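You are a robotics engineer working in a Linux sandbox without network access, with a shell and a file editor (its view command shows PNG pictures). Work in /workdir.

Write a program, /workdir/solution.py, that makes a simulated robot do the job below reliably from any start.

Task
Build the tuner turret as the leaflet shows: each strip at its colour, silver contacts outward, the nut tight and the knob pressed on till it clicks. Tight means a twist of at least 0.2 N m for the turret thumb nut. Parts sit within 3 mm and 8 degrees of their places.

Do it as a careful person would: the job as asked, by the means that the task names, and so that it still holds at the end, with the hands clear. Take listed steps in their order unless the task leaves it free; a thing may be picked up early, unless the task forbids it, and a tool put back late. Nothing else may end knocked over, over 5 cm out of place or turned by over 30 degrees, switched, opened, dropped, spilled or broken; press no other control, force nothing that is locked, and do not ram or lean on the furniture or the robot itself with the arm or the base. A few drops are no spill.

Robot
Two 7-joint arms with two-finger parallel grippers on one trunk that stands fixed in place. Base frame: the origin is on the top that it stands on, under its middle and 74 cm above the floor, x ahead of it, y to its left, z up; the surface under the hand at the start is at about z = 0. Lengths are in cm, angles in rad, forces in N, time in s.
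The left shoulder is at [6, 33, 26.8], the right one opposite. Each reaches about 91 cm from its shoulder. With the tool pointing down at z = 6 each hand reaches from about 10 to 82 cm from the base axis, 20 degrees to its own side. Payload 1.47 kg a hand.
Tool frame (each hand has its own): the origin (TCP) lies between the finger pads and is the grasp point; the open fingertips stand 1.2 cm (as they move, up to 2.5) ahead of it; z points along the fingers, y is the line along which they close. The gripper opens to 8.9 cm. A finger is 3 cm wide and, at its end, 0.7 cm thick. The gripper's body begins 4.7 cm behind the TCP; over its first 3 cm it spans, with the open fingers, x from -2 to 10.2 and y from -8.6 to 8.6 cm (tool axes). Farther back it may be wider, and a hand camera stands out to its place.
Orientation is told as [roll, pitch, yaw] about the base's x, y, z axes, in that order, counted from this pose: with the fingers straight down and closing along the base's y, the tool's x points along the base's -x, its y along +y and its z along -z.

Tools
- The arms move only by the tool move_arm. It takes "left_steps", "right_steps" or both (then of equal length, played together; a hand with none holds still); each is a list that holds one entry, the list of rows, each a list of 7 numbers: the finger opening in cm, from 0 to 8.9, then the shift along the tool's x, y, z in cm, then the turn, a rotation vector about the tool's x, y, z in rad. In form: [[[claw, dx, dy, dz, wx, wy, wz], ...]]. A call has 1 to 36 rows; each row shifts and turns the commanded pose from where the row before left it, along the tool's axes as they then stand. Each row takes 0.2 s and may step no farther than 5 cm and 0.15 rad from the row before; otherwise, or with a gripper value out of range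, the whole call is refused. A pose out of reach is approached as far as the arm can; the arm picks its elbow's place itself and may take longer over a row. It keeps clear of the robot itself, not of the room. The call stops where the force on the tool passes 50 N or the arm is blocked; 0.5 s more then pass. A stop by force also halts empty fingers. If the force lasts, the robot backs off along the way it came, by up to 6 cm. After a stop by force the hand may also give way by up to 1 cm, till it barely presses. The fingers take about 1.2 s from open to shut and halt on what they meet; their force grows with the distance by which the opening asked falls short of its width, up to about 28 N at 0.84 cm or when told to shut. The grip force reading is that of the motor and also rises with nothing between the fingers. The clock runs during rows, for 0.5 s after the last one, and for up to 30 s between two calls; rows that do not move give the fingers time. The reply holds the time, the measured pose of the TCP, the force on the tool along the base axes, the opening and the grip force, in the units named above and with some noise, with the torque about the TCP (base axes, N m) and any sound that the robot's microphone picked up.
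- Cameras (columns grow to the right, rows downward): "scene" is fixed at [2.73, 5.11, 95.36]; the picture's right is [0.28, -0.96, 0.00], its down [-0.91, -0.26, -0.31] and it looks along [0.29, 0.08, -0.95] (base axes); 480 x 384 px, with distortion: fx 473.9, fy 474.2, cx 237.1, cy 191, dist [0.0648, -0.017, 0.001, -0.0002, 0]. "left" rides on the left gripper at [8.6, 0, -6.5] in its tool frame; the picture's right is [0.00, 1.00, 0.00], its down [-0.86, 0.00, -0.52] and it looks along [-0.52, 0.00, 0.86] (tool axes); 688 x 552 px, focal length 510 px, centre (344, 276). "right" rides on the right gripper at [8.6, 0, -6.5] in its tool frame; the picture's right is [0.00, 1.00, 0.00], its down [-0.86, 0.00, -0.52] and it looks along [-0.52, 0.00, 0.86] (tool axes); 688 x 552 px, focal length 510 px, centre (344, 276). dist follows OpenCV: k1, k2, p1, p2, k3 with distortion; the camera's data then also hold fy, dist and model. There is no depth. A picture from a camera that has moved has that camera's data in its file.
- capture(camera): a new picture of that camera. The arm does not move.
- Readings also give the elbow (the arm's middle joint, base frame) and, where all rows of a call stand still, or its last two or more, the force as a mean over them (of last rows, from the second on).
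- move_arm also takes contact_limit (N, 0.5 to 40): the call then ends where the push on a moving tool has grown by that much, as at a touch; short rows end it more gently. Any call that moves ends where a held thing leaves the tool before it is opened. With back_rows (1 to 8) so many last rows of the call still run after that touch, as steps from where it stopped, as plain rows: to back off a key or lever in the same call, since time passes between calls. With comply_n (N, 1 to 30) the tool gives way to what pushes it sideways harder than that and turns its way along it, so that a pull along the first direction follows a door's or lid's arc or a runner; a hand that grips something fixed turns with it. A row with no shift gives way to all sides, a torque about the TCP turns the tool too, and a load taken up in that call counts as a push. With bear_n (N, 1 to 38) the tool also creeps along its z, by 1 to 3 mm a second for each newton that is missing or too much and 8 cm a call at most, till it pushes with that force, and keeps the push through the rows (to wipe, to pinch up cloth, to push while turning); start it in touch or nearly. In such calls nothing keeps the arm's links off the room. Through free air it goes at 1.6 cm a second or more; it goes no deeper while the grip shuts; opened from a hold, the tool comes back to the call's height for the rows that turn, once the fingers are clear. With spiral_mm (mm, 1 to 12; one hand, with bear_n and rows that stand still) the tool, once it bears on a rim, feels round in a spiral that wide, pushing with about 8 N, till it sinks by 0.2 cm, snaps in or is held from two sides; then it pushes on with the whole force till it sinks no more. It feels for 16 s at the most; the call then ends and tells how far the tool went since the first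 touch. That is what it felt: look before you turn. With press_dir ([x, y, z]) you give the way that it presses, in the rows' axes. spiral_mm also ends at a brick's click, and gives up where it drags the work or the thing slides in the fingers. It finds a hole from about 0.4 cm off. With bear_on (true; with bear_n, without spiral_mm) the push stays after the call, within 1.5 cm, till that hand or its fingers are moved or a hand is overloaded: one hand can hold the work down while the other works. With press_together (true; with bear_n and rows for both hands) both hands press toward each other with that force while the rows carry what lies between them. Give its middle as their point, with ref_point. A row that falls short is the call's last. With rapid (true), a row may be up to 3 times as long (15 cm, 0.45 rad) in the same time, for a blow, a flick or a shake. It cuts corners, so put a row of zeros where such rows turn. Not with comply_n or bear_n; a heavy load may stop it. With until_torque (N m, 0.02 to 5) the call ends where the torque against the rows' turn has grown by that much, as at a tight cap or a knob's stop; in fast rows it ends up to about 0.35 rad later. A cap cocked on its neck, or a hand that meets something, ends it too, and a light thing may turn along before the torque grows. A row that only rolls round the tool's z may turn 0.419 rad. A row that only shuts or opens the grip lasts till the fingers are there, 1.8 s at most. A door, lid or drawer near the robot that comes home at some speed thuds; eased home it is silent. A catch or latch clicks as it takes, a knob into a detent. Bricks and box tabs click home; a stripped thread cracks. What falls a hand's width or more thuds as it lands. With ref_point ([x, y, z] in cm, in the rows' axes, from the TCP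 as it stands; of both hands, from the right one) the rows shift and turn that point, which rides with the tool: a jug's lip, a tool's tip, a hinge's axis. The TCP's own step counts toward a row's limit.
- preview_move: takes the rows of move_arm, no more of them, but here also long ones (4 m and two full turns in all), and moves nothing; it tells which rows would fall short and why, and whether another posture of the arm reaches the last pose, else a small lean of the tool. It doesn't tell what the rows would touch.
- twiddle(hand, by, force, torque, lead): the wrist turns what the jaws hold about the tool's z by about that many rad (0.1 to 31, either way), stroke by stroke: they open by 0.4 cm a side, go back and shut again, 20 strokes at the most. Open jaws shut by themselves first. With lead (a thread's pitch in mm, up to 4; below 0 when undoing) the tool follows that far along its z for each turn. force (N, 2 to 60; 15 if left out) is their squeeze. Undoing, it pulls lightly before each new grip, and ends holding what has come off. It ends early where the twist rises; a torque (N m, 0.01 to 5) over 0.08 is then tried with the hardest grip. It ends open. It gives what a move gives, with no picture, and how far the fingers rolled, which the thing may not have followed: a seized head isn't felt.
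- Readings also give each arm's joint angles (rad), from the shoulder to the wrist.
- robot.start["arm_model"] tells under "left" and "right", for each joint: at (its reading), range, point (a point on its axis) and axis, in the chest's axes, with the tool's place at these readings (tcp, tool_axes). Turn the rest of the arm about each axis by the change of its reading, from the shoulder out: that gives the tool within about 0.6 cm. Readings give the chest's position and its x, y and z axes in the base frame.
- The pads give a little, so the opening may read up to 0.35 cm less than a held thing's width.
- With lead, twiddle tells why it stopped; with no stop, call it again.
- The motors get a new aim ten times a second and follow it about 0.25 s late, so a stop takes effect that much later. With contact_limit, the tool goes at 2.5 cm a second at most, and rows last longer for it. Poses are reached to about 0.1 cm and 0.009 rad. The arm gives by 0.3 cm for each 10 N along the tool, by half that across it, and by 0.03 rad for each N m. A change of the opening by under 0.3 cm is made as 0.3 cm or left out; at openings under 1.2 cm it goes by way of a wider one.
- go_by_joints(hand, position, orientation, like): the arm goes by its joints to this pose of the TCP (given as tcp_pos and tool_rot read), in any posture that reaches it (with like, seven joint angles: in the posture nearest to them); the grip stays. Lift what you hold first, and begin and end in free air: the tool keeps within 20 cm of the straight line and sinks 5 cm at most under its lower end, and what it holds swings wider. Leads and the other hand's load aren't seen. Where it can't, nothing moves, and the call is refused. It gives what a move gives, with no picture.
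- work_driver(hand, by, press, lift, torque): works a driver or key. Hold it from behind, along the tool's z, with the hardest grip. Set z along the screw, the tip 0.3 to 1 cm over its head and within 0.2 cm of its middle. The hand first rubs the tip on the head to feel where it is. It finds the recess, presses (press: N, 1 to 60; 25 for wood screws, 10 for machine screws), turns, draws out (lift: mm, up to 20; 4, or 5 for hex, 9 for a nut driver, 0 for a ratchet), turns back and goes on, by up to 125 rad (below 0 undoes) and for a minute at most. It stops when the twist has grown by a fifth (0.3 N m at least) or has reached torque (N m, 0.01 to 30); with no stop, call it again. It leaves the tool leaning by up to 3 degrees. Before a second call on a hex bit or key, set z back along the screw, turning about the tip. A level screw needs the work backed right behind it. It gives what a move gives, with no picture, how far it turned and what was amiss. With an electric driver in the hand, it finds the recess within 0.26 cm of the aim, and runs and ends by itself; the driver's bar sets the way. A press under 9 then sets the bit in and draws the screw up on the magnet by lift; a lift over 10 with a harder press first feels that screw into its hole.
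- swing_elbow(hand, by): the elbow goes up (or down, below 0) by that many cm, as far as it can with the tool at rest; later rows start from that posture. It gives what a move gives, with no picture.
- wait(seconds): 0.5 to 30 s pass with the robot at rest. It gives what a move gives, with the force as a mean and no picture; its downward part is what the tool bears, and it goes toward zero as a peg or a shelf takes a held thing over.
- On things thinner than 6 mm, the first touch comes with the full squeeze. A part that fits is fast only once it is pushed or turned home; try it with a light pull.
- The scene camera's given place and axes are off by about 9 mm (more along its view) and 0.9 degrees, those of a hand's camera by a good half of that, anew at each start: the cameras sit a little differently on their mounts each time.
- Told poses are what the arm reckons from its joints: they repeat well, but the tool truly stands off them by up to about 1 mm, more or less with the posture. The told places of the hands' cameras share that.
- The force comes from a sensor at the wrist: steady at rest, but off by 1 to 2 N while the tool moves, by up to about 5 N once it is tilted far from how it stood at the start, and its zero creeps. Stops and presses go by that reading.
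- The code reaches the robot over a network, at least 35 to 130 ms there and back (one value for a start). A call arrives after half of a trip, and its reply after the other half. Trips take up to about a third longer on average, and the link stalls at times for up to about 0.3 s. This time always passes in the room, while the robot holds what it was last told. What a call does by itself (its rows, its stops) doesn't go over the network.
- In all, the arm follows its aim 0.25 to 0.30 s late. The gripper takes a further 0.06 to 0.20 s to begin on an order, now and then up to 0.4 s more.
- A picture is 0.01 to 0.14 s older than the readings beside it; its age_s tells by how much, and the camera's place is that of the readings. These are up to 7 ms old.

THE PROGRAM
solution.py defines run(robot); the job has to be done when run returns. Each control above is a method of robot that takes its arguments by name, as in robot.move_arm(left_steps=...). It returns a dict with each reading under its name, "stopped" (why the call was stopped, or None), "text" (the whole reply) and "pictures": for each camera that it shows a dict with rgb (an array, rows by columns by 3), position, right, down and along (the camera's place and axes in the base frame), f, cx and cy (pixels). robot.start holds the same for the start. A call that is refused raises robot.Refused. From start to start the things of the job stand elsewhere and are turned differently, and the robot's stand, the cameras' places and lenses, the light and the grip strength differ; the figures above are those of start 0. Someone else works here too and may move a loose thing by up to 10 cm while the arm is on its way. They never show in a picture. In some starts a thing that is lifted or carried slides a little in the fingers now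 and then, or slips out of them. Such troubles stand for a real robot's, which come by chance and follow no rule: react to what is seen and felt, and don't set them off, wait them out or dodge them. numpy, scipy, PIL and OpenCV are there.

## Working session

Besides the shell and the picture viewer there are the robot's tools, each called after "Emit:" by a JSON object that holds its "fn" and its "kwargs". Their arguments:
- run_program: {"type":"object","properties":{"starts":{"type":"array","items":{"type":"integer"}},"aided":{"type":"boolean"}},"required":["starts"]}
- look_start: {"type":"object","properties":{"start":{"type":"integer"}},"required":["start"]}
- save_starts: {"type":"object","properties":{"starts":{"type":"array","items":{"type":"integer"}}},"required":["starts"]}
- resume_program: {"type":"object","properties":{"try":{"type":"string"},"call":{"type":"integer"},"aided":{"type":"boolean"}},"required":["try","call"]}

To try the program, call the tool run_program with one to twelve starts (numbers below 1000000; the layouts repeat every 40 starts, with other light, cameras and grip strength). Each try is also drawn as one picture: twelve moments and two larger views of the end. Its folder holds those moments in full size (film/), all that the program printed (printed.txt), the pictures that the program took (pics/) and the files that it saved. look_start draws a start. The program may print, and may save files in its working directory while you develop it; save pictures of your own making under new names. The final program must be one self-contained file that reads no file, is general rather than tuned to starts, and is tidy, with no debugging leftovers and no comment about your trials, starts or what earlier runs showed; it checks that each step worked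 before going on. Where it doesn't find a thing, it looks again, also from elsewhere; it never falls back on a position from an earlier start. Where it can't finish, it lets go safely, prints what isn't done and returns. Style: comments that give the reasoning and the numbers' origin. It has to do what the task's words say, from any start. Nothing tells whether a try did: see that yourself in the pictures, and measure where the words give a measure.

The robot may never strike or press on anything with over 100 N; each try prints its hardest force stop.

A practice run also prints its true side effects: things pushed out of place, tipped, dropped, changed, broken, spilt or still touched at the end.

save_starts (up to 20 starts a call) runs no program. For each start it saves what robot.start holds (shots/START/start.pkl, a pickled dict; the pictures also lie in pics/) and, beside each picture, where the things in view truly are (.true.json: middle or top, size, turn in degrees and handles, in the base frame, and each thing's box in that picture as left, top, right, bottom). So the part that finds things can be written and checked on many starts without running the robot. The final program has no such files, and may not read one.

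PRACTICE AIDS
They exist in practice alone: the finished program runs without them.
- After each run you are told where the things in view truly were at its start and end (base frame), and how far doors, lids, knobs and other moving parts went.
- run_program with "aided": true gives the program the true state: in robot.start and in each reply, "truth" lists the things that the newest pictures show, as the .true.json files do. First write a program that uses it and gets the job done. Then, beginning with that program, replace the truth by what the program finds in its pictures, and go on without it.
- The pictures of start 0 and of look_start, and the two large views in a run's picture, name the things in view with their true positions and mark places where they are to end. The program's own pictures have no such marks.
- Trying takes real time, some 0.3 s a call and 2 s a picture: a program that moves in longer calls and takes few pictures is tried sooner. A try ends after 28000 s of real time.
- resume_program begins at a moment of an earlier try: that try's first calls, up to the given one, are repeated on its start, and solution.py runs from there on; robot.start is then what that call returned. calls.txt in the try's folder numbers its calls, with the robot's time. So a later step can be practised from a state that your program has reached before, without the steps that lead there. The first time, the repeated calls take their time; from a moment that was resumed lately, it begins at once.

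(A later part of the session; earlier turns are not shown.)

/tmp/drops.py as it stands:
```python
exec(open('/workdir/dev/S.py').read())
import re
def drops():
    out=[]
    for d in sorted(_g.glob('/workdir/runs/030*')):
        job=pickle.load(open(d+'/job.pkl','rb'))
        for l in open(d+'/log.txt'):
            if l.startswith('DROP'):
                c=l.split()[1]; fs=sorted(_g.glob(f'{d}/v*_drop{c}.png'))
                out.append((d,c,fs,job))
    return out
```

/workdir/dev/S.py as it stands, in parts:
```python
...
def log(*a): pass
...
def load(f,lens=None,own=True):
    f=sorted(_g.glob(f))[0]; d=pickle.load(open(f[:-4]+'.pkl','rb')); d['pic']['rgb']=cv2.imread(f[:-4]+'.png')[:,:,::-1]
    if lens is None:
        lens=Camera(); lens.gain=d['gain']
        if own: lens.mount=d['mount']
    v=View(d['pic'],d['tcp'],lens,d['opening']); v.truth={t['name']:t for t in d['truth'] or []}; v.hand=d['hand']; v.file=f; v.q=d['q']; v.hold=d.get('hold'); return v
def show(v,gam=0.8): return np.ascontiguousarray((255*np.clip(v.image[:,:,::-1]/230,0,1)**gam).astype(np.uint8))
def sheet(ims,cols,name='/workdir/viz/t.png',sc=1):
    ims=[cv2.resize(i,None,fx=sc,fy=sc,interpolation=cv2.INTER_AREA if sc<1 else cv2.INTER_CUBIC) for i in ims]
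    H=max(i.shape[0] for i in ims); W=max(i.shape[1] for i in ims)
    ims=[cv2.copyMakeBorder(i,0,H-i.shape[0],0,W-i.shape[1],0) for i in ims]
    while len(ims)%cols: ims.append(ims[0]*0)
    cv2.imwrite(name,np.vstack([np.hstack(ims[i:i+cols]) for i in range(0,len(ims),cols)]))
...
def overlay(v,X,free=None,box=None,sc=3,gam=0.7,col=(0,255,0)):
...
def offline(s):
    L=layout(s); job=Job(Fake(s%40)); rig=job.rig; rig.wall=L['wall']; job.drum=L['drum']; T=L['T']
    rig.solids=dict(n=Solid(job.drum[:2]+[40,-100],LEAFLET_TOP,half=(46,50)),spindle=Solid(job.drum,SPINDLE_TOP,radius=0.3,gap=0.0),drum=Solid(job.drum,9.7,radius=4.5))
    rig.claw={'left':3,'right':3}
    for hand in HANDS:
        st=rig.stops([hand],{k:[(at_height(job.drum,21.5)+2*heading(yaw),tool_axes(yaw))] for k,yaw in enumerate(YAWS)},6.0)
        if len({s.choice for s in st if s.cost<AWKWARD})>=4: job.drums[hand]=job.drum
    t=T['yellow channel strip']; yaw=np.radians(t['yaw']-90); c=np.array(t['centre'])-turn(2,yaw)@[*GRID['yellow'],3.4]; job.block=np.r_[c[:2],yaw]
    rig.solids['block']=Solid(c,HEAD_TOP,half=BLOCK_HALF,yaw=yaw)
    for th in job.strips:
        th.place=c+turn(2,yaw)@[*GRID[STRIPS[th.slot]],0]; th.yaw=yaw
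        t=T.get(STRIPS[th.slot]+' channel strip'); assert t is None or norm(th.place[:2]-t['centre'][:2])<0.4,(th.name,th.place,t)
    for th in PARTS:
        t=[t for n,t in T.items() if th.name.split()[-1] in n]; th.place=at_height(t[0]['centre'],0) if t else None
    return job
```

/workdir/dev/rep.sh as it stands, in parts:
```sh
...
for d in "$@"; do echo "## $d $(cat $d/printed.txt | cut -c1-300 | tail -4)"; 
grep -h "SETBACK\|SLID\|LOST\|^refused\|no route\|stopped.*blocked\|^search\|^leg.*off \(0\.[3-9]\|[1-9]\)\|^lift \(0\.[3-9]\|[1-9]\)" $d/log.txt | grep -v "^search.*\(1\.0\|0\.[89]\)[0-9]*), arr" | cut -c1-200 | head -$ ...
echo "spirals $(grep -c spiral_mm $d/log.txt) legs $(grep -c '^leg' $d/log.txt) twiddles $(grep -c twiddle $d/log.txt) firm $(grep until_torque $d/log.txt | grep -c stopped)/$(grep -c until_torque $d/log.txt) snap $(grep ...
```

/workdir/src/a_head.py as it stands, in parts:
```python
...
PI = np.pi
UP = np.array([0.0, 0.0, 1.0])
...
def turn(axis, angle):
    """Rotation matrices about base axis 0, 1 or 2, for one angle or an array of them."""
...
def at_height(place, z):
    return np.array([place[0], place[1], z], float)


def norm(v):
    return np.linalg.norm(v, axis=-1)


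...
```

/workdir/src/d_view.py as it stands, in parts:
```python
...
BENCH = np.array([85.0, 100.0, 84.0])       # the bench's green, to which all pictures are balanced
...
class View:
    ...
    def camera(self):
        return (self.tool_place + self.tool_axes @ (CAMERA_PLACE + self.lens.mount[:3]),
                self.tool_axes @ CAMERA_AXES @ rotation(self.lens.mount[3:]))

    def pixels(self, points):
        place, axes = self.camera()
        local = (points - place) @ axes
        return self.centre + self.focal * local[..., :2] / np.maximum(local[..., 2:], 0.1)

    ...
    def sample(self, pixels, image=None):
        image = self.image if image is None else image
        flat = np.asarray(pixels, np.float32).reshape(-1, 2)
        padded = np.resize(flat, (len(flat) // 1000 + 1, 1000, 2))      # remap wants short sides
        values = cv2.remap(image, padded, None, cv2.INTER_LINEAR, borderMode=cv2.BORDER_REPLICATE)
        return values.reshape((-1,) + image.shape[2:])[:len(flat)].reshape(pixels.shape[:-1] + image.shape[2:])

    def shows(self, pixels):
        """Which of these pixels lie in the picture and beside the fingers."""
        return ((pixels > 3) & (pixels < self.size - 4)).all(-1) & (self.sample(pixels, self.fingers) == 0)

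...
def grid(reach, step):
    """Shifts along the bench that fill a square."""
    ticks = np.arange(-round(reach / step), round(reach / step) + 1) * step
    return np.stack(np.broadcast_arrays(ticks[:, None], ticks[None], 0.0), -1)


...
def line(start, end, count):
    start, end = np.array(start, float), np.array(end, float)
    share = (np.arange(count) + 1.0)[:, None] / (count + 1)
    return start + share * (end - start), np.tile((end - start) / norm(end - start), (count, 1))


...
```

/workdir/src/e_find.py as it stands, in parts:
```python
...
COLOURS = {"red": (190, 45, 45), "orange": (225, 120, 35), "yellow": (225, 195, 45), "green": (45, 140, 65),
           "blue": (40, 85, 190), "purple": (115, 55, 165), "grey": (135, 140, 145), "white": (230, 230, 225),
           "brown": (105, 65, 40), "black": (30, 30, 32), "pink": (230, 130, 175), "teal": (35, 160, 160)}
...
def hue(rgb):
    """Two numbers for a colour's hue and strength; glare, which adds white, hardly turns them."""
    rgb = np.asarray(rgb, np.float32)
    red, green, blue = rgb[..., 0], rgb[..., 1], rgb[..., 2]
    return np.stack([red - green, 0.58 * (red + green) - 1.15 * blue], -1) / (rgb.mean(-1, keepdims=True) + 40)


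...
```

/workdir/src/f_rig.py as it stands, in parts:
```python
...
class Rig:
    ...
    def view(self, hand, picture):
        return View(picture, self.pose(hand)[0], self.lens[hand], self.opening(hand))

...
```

View /workdir/viz/t.png

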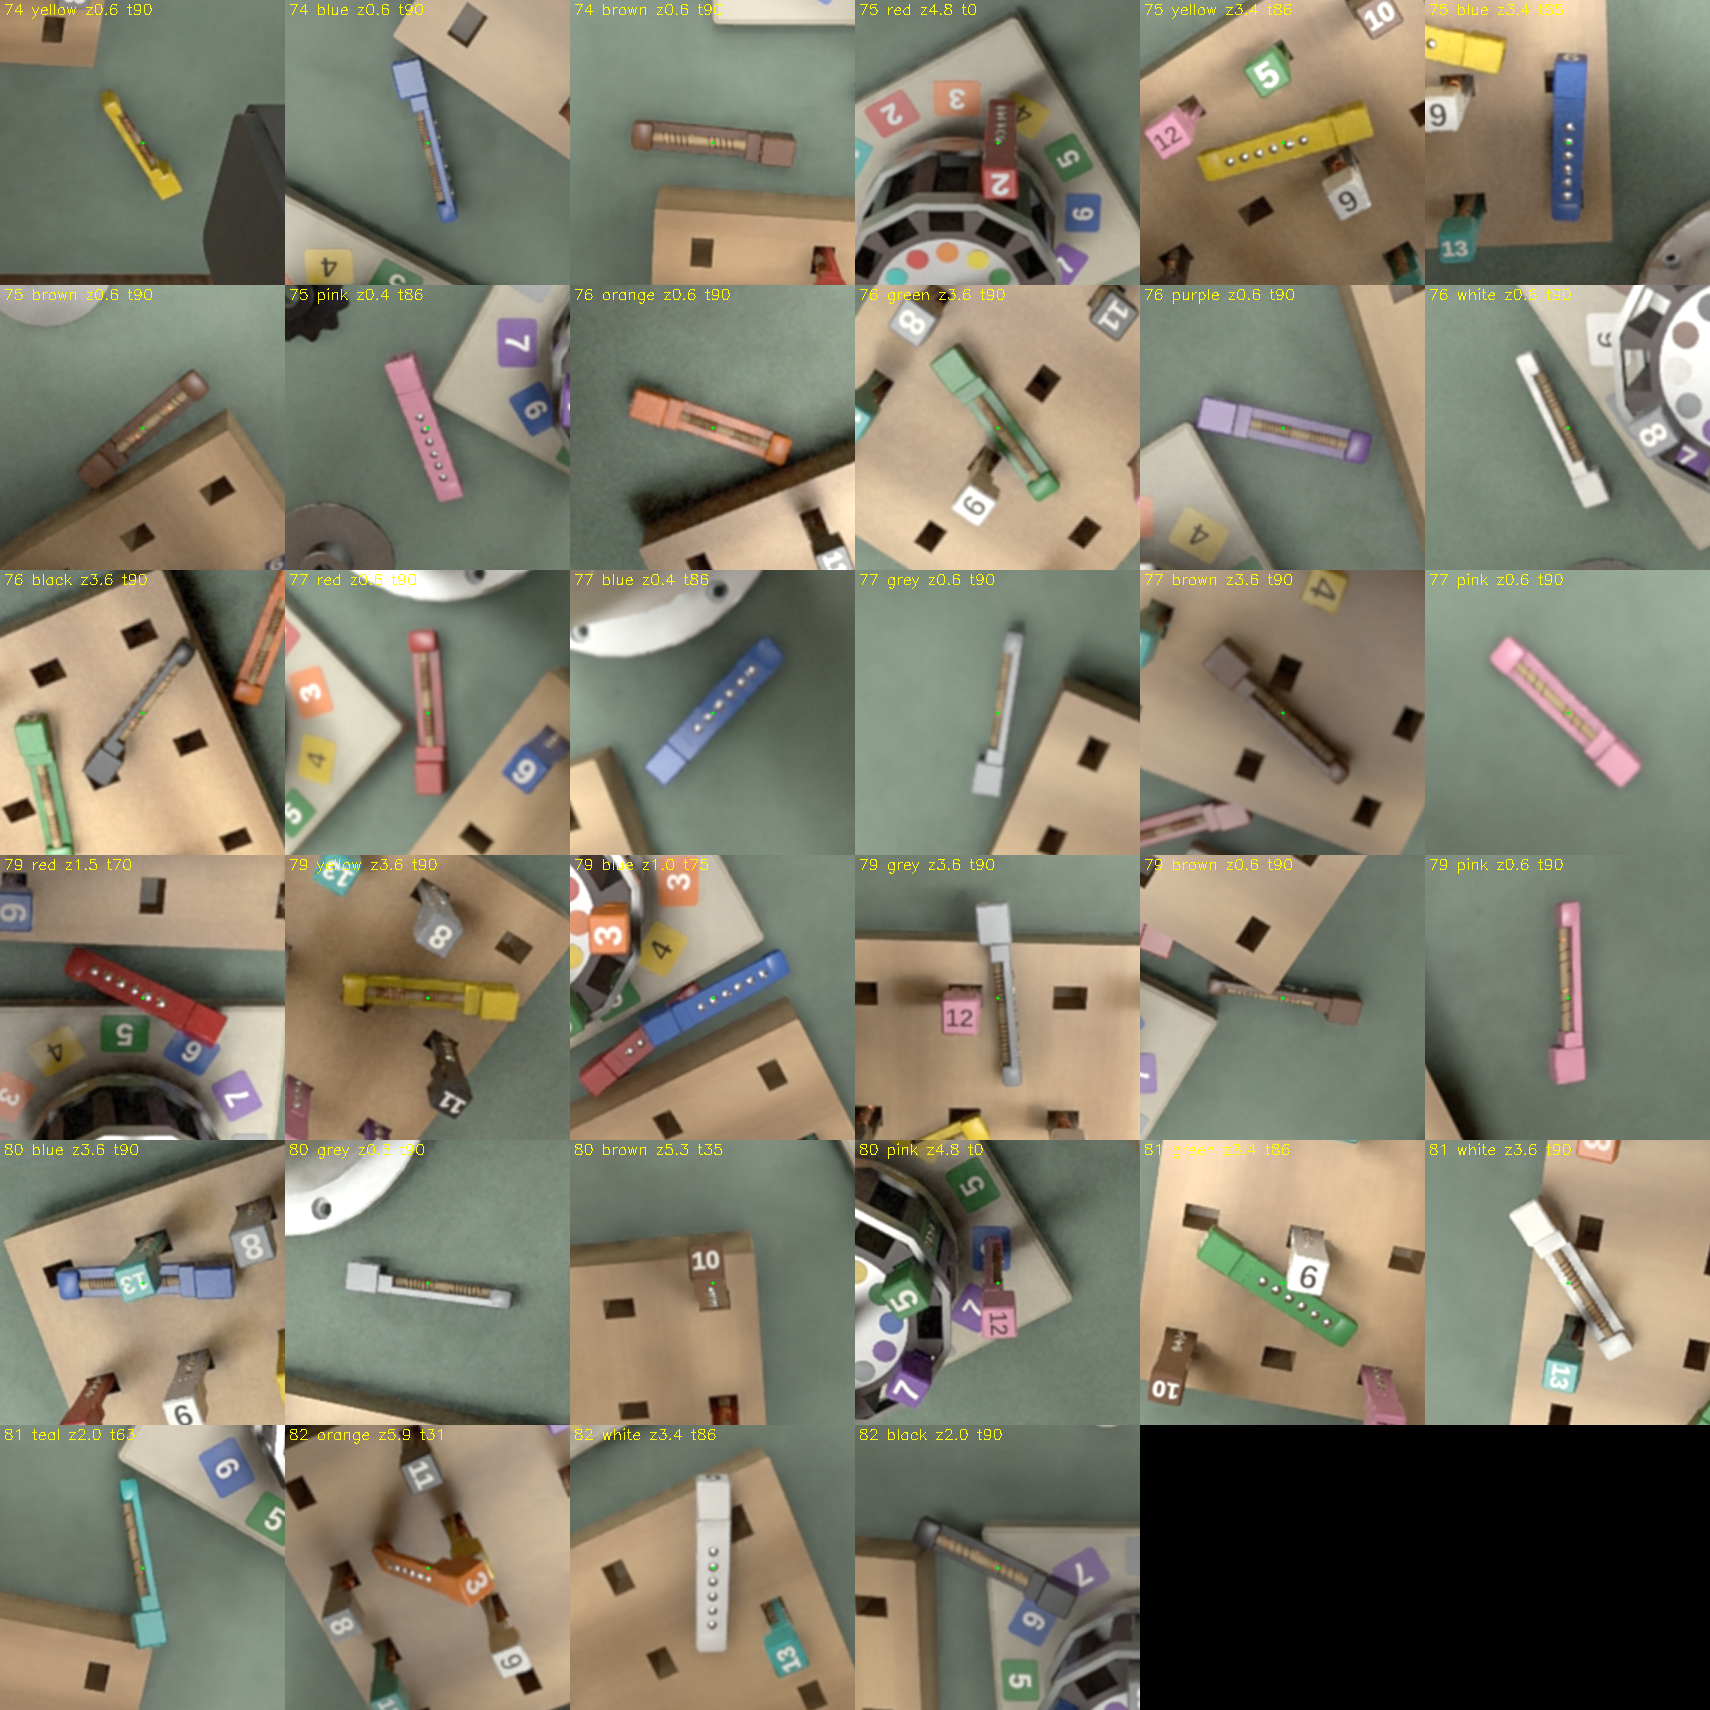

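```bash
cd /workdir && cat > /tmp/a.py <<'EOF'
exec(open('/tmp/drops.py').read())
ims=[]
want=[('77','pink'),('80','grey'),('76','purple'),('77','blue')]
for d,c,fs,job in drops():
    if (d[-2:],c) not in want: continue
    vs=[load(f) for f in fs]
    t=[v.truth.get(c+' channel strip') for v in vs]; t=[x for x in t if x][-1]
    print(d,c,t)
    for v in vs:
        # rectify on the level of the strip's middle, along its long direction
        cen=np.array(t['centre']); g=grid(4,0.1)+cen; m=1-v.sample(v.pixels(g),v.bench); m[norm(g-cen)>3.7]=0
        P=g[m>0.5][:,:2]-cen[:2]; u=np.linalg.svd(P,full_matrices=False)[2][0]; u=np.r_[u,0]; w=np.cross(UP,u)
        xs=np.arange(-4,4,0.0143); ys=np.arange(-1.5,1.5,0.0143)
        G=cen+xs[None,:,None]*u-ys[:,None,None]*w
        raw=cv2.imread(v.file).astype(np.float32); px=v.pixels(G).astype(np.float32)
        im=cv2.remap(raw,px,None,cv2.INTER_CUBIC); im=np.clip(im*v.lens.gain[::-1]*1.1,0,255).astype(np.uint8).copy()
        for k in range(-4,5): cv2.line(im,(int((k+4)/0.0143),0),(int((k+4)/0.0143),12),(0,255,255),1)
        for k in (-1,-0.5,0,0.5,1): cv2.line(im,(0,int((k+1.5)/0.0143)),(12,int((k+1.5)/0.0143)),(0,255,255),1)
        e=v.camera()[0]-cen; e=e/e[2]
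        cv2.putText(im,f"eye u{e@u:.2f} w{e@w:.2f}",(3,200),0,0.5,(0,255,255),1); ims.append(im)
sheet(ims,3)
EOF
python /tmp/a.py
```

```text
/workdir/runs/030_start76 purple {'name': 'purple channel strip', 'centre': [22.5, 17.7, 0.6], 'size': [1.2, 1.2, 6.8], 'yaw': -42.0, 'tilt': 90, 'foot_top_z': [0.0, 1.2]}
/workdir/runs/030_start77 blue {'name': 'blue channel strip', 'centre': [4.5, 42.2, 0.4], 'size': [1.2, 1.2, 6.8], 'yaw': -56.0, 'tilt': 86, 'foot_top_z': [-0.4, 1.3]}
/workdir/runs/030_start77 pink {'name': 'pink channel strip', 'centre': [33.4, 44.3, 0.6], 'size': [1.2, 1.2, 6.8], 'yaw': -74.0, 'tilt': 90, 'foot_top_z': [0.0, 1.2]}
/workdir/runs/030_start80 grey {'name': 'grey channel strip', 'centre': [15.6, 36.4, 0.6], 'size': [1.2, 1.2, 6.8], 'yaw': 88.0, 'tilt': 90, 'foot_top_z': [0.0, 1.2]}
```

View /workdir/viz/t.png

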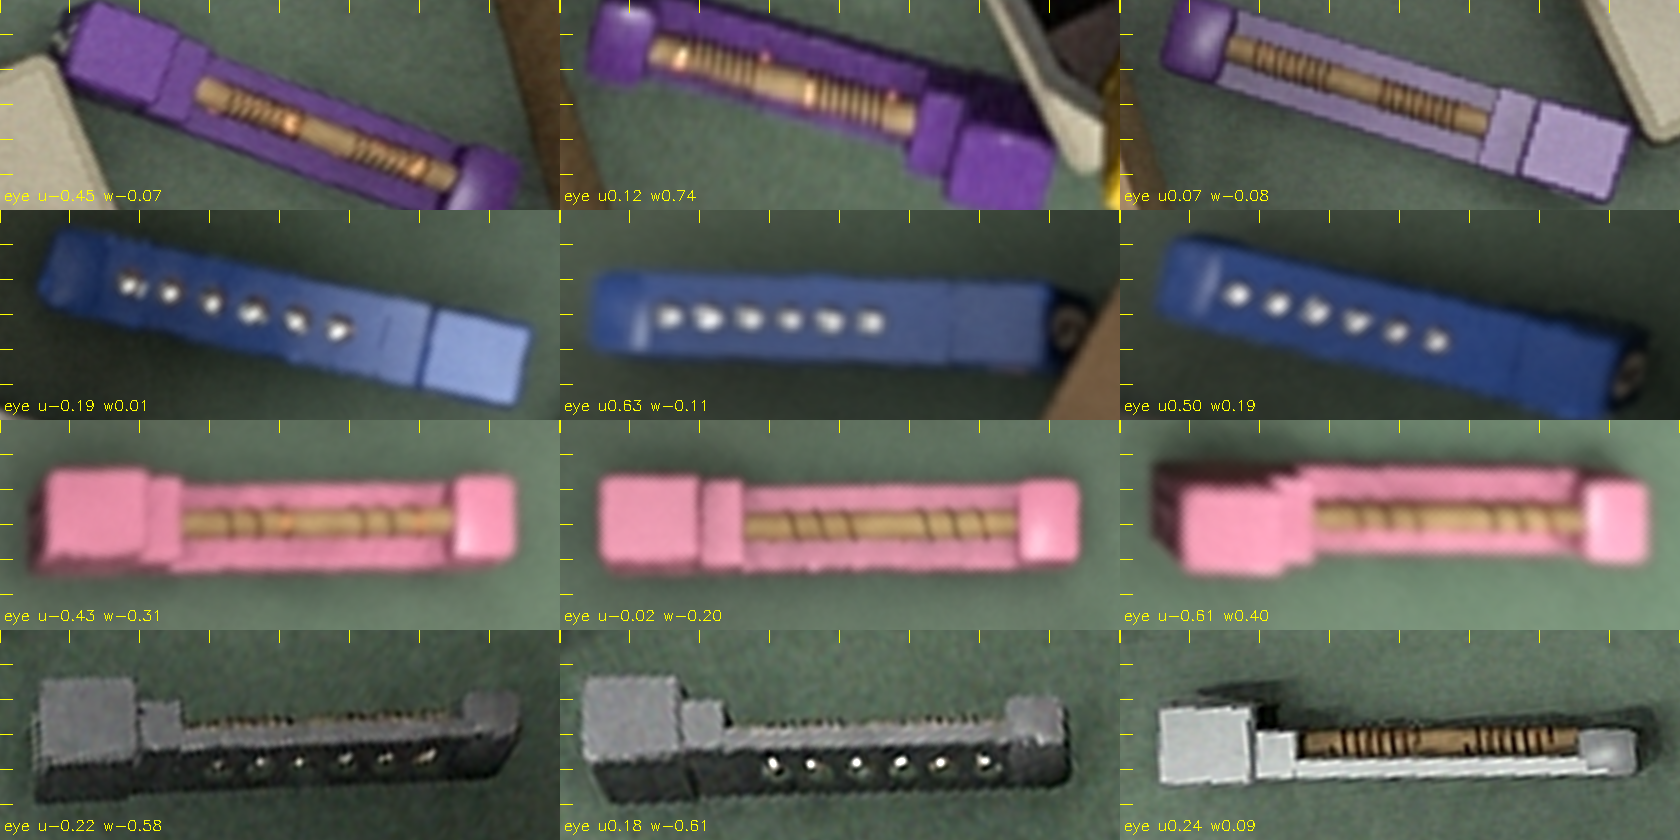

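```bash
cd /workdir && cat > /tmp/like.py <<'EOF'
exec(open('/tmp/drops.py').read())
GROUNDS=[BENCH,(190,150,105),(150,145,125)]
def misfit(image, colour):
    """how far each pixel is from this colour, dimmed by shade and whitened by glare"""
    colour=np.float32(colour)
    shades=np.array([a*colour+g for a in (0.3,0.4,0.52,0.66,0.82,1.0,1.2) for g in (0,10,22,36,54,78)],np.float32)
    cost=np.array([ (np.log(a/0.8)/0.6)**2+(g/50)**2 for a in (0.3,0.4,0.52,0.66,0.82,1.0,1.2) for g in (0,10,22,36,54,78)],np.float32)
    def feat(x): return np.concatenate([hue(x)/0.06,np.log(x.mean(-1,keepdims=True)+20)/0.15],-1)
    f=feat(image).reshape(-1,3); s=feat(shades)
    return ((f**2).sum(1)[:,None]-2*f@s.T+(s**2).sum(1)+cost).min(1).reshape(image.shape[:2])
def likeness(view,name):
    im=view.image
    own=misfit(im,COLOURS[name]); other=np.minimum(np.min([misfit(im,c) for c in GROUNDS],0),14)
    return (1/(1+np.exp(np.clip((own-other)/2,-20,20)))).astype(np.float32)
EOF
cat > /tmp/a.py <<'EOF'
exec(open('/tmp/like.py').read())
import time
ims=[]
for d,c,fs,job in drops():
    if c not in sys.argv[1:]: continue
    vs=[load(f) for f in fs]
    t=[v.truth.get(c+' channel strip') for v in vs]; t=[x for x in t if x][-1]
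    if abs(t['centre'][2]-3.9)<0.1: continue
    for v in vs:
        px=v.pixels(np.array([t['centre']]))[0]; t0=time.time()
        L=likeness(v,c); M=np.array([[1,0,90-px[0]],[0,1,90-px[1]]])
        ims+= [cv2.warpAffine(show(v),M,(180,180)),cv2.warpAffine(cv2.cvtColor((L*255).astype(np.uint8),cv2.COLOR_GRAY2BGR),M,(180,180))]
print(time.time()-t0); sheet(ims,12,sc=0.85)
EOF
python /tmp/a.py brown grey white black green orange
```

```text
0.38993191719055176
```

View /workdir/viz/t.png

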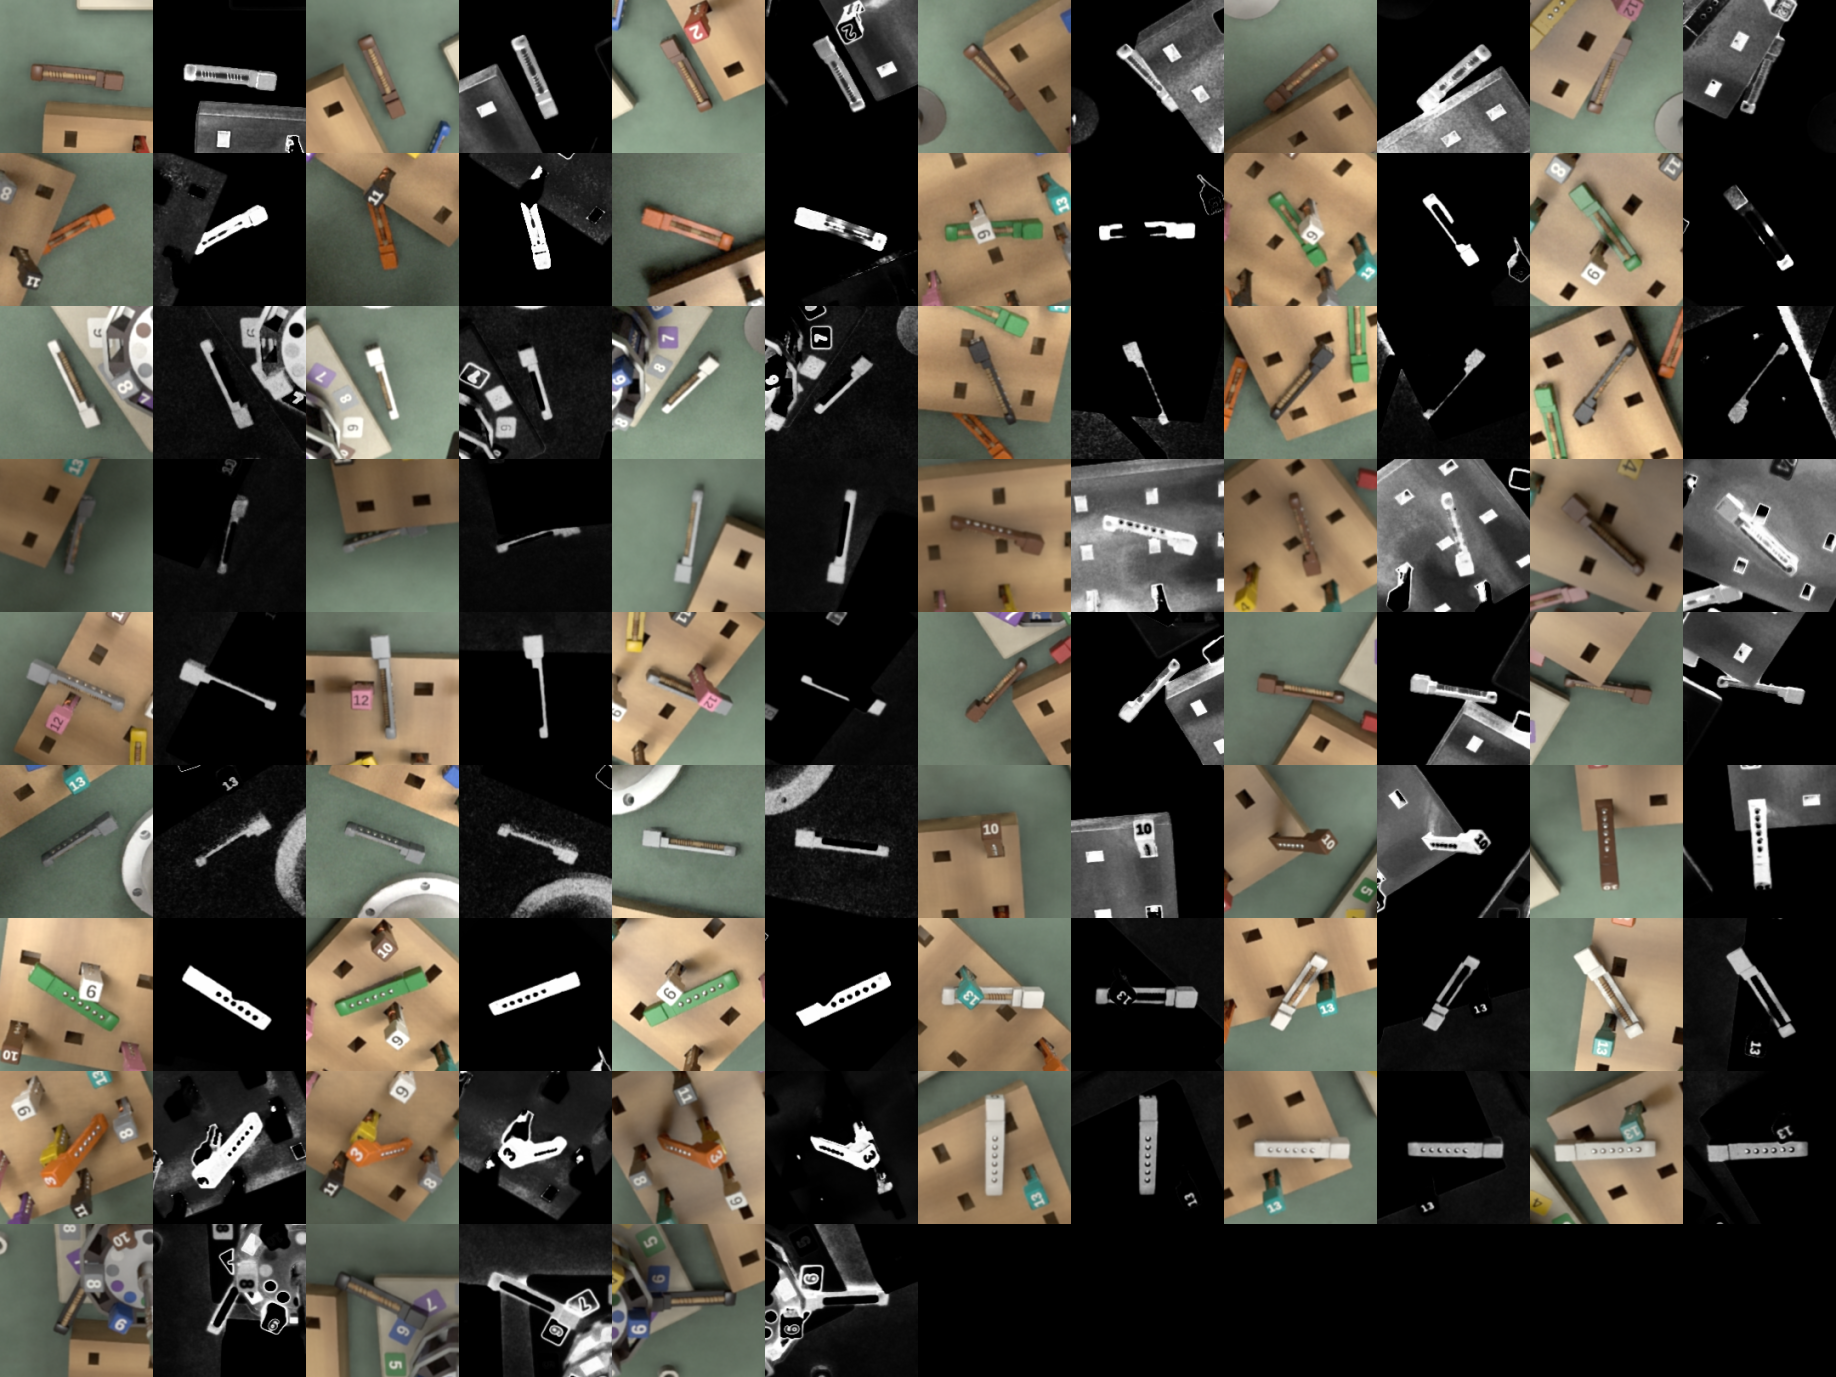

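```bash
cd /workdir && cat > /tmp/est.py <<'EOF'
exec(open('/tmp/like.py').read())
from scipy.ndimage import maximum_filter
# (low corner, high corner, share of own colour) about the strip's middle
STRIP_BOXES=np.array([(-0.6,-0.6,2.0, 0.6,0.6,3.4, 1),(-0.1,-0.6,1.4,0.6,0.6,2.0,1),(0.3,-0.6,-2.6,0.6,0.6,1.4,1),(-0.1,-0.55,-3.35,0.55,0.55,-2.6,1),
   (-0.1,-0.22,-2.6,0.3,0.22,1.4,0),(0.6,-0.15,-2.4,0.68,0.15,0.8,0.4)])
CLOUD=np.random.default_rng(0).uniform(-1,1,(500,3))*[1.15,1.15,3.9]
def strip_picture(sight):
    ends=(STRIP_BOXES[:,:6].reshape(-1,2,3)-CLOUD[:,None,None])/(sight+1e-9)
    enter,leave=ends.min(2).max(-1),ends.max(2).min(-1)
    enter=np.where(enter<leave,enter,99)
    return STRIP_BOXES[enter.argmin(1),6]*(enter.min(1)<99)
def axes_of(p,side): return turn(2,p[...,3])@turn(1,p[...,4])@turn(2,side*PI/2)
def scores(views,maps,poses,side):
    mean=poses.mean(0); pts=CLOUD@axes_of(poses,side).swapaxes(1,2)+poses[:,None,:3]; tot=0
    for v,L in zip(views,maps):
        want=strip_picture((mean[:3]-v.camera()[0])@axes_of(mean,side)); want=(want-want.mean())/want.var()/len(want)
        tot=tot+v.sample(v.pixels(pts),L)@want
    return tot/len(views)
def coarse(views,maps,near):
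    cells=grid(16,0.3)[:,:,None]+at_height(near,0)+np.arange(0.3,9.6,0.3)[:,None]*UP
    bars=[]
    for v,L in zip(views,maps):
        cm=v.focal/norm(v.camera()[0]-at_height(near,2))
        bars.append(np.sqrt(np.maximum(cv2.GaussianBlur(L,(0,0),0.3*cm)-cv2.GaussianBlur(L,(0,0),1.2*cm),0)))
    def value(P): return np.mean([v.sample(v.pixels(P),B) for v,B in zip(views,bars)],0)
    V=value(cells); peak=(V==maximum_filter(V,3))&(V>0.2)
    P=cells[peak][np.argsort(-V[peak])[:250]]
    i,j=np.nonzero(np.triu(abs(norm(P[:,None]-P)-5.5)<1.1))
    if not len(i): return []
    mid,along=(P[i]+P[j])/2,(P[i]-P[j])/norm(P[i]-P[j])[:,None]
    s=value(mid[:,None]+along[:,None]*np.linspace(-3,3,13)[:,None]); s=s.mean(1)+0.5*s.min(1)
    out=[]
    for _ in range(3):
        k=s.argmax()
        if s[k]<=0: break
        out.append((s[k],mid[k],along[k])); s[norm(mid-mid[k])<1.2]=0
    return out
def estimate(views,name,near):
    maps=[likeness(v,name)*(v.fingers==0) for v in views]
    for L in maps: L[[0,-1]]=0; L[:,[0,-1]]=0
    rng=np.random.default_rng(0); tries=[]
    for s,mid,along in coarse(views,maps,near):
        for u in (along,-along):
            for side in range(4): tries.append([0,side,np.r_[mid,np.arctan2(u[1],u[0]),np.arccos(u[2])]])
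    hist=[]
    for spread,count in ((0.45,24),(0.3,24),(0.2,16),(0.14,10),(0.1,6),(0.07,4),(0.05,4),(0.03,4)):
        tries=tries[:count]
        for t in tries:
            poses=t[2]+spread*rng.normal(size=(120,5))*[1,1,1.5,0.3/max(abs(np.sin(t[2][4])),0.15),0.4]
            s=scores(views,maps,poses,t[1]); t[2]=poses[np.argsort(-s)[:8]].mean(0); t[0]=scores(views,maps,t[2][None],t[1])[0]
        tries.sort(key=lambda t:-t[0])
    return tries
def wire(p,side):
    pts=[]
    for b in STRIP_BOXES[[0,2,3]]:
        lo,hi=b[:3],b[3:6]
        for ax in range(3):
            for c in product((0,1),repeat=2):
                a=lo.copy(); o=[k for k in range(3) if k!=ax]
                for k,cc in zip(o,c): a[k]=hi[k] if cc else lo[k]
                e=a.copy(); e[ax]=hi[ax]; pts.append(np.linspace(a,e,int((hi[ax]-lo[ax])/0.3)+2))
    return np.vstack(pts)@axes_of(p,side).T+p[:3]
EOF
cat > /tmp/a.py <<'EOF'
exec(open('/tmp/est.py').read())
import time
ims=[]
for d,c,fs,job in drops():
    vs=[load(f) for f in fs]
    t=[v.truth.get(c+' channel strip') for v in vs]; t=[x for x in t if x][-1]
    if abs(t['centre'][2]-3.9)<0.1: continue
    l=[l for l in open(d+'/log.txt') if l.startswith('DROP '+c)][0]; near=np.array(re.findall(r'\[(.*?)\]',l)[0].split(),float)
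    t0=time.time(); T=estimate(vs,c,near)
    if not T: print(d[-2:],c,'none'); continue
    s,side,p=T[0]
    print(d[-2:],c,len(vs),f"score {s:.2f} next {[round(x[0],2) for x in T[1:]]} side {side} err",p[:3]-t['centre'],f"tilt {np.degrees(p[4]):.0f}/{t['tilt']}  {time.time()-t0:.1f}s")
    best=max(vs,key=lambda v: v.shows(v.pixels(np.array(t['centre'])+grid(3,1).reshape(-1,3))).mean()-0.001*norm(v.camera()[0][:2]-t['centre'][:2]))
    px=best.pixels(np.array([t['centre']]))[0]
    im=overlay(best,wire(p,side),box=(px[0],px[1],80),sc=1.8)
    cv2.putText(im,f"{d[-2:]} {c} s{side} {s:.2f}",(3,14),0,0.5,(0,255,255),1); ims.append(im)
sheet(ims,6)
EOF
python /tmp/a.py 2>&1 | sed 's/np.float64//g'
```

```text
74 yellow 3 score 0.65 next [(0.53), (0.52), (0.48)] side 3 err [ 0.06 -0.06  0.1 ] tilt 89/90  2.4s
74 blue 3 score 0.76 next [(0.55), (0.53), (0.53)] side 3 err [-0.07 -0.11  0.12] tilt 89/90  2.5s
74 brown 3 score 0.53 next [(0.51), (0.49), (0.48)] side 2 err [-0.02  0.03 -0.35] tilt 84/90  2.4s
75 red 3 score 0.50 next [(0.48), (0.48), (0.46)] side 0 err [-0.85  0.53  0.52] tilt 22/0  2.5s
75 yellow 3 score 0.63 next [(0.6), (0.53), (0.5)] side 2 err [0.03 0.01 0.06] tilt 86/86  2.3s
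75 blue 3 score 0.83 next [(0.79), (0.68), (0.65)] side 2 err [ 0.05  0.03 -0.07] tilt 83/85  2.5s
75 brown 3 score 0.41 next [(0.34), (0.33), (0.31)] side 1 err [-5.65 11.74  2.13] tilt 83/90  2.5s
75 pink 3 score 0.86 next [(0.81), (0.76), (0.69)] side 2 err [-0.01  0.15 -0.  ] tilt 82/86  2.5s
76 orange 3 score 0.46 next [(0.42), (0.41), (0.36)] side 1 err [-1.3   0.81  2.33] tilt 149/90  2.4s
76 green 3 score 0.45 next [(0.41), (0.4), (0.4)] side 3 err [-2.54  2.06 -1.38] tilt 28/90  2.3s
76 purple 3 score 0.79 next [(0.71), (0.66), (0.63)] side 0 err [0.25 0.08 0.12] tilt 90/90  2.3s
76 white 3 score 0.32 next [(0.32), (0.32), (0.32)] side 0 err [-4.99 -1.22  6.69] tilt 40/90  2.3s
76 black 3 score 0.33 next [(0.33), (0.31), (0.29)] side 0 err [ 1.21 -3.05  2.68] tilt 162/90  2.4s
77 red 3 score 0.65 next [(0.63), (0.62), (0.62)] side 2 err [-0.14 -0.31 -0.57] tilt 82/90  2.3s
77 blue 3 score 0.85 next [(0.84), (0.73), (0.7)] side 2 err [-0.09 -0.14  0.09] tilt 81/86  2.3s
77 grey 3 score 0.20 next [(0.19), (0.19), (0.18)] side 3 err [ -1.77 -17.68   2.83] tilt 156/90  2.3s
77 brown 3 score 0.36 next [(0.36), (0.32), (0.31)] side 1 err [ 1.83 11.22 -1.08] tilt 87/90  2.3s
77 pink 3 score 0.85 next [(0.72), (0.71), (0.65)] side 0 err [0.06 0.07 0.01] tilt 88/90  2.3s
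79 red 3 score 0.62 next [(0.59), (0.57), (0.51)] side 2 err [ 0.01  0.16 -0.36] tilt 70/70  2.3s
79 yellow 3 score 0.75 next [(0.68), (0.63), (0.62)] side 0 err [-0.06 -0.03  0.06] tilt 89/90  2.3s
79 blue 3 score 0.85 next [(0.82), (0.63), (0.62)] side 2 err [-0.26 -0.07 -0.04] tilt 73/75  2.2s
79 grey 3 score 0.33 next [(0.32), (0.31), (0.3)] side 2 err [-16.89   8.57  -2.95] tilt 58/90  2.3s
79 brown 3 score 0.51 next [(0.45), (0.41), (0.4)] side 1 err [ 0.   -0.14  0.1 ] tilt 89/90  2.3s
79 pink 3 score 0.88 next [(0.7), (0.59), (0.56)] side 1 err [-0.2  -0.13  0.04] tilt 88/90  2.2s
80 blue 3 score 0.71 next [(0.61), (0.57), (0.55)] side 0 err [-0.11 -0.04  0.02] tilt 88/90  2.2s
80 grey 3 score 0.36 next [(0.36), (0.33), (0.32)] side 1 err [ 0.35 -2.52  2.29] tilt 146/90  2.3s
80 brown 3 score 0.50 next [(0.49), (0.47), (0.43)] side 2 err [ 0.05  0.   -0.25] tilt 35/35  2.3s
80 pink 3 score 0.64 next [(0.55), (0.52), (0.49)] side 3 err [-0.54  0.23  0.17] tilt 14/0  2.3s
81 green 3 score 0.76 next [(0.7), (0.63), (0.63)] side 2 err [ 0.24  0.12 -0.13] tilt 84/86  2.3s
81 white 3 score 0.34 next [(0.34), (0.33), (0.33)] side 2 err [-2.84  1.52 -1.68] tilt 25/90  2.3s
81 teal 3 score 0.85 next [(0.64), (0.61), (0.59)] side 1 err [ 0.25  0.   -0.16] tilt 60/63  2.3s
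82 orange 3 score 0.70 next [(0.51), (0.51), (0.5)] side 2 err [-0.03  0.05 -0.24] tilt 32/31  2.3s
82 white 3 score 0.49 next [(0.47), (0.4), (0.39)] side 2 err [ 0.01 -0.05  0.08] tilt 81/86  2.3s
82 black 3 score 0.30 next [(0.3), (0.26), (0.26)] side 2 err [-6.1  -9.31  4.64] tilt 147/90  2.2s
```

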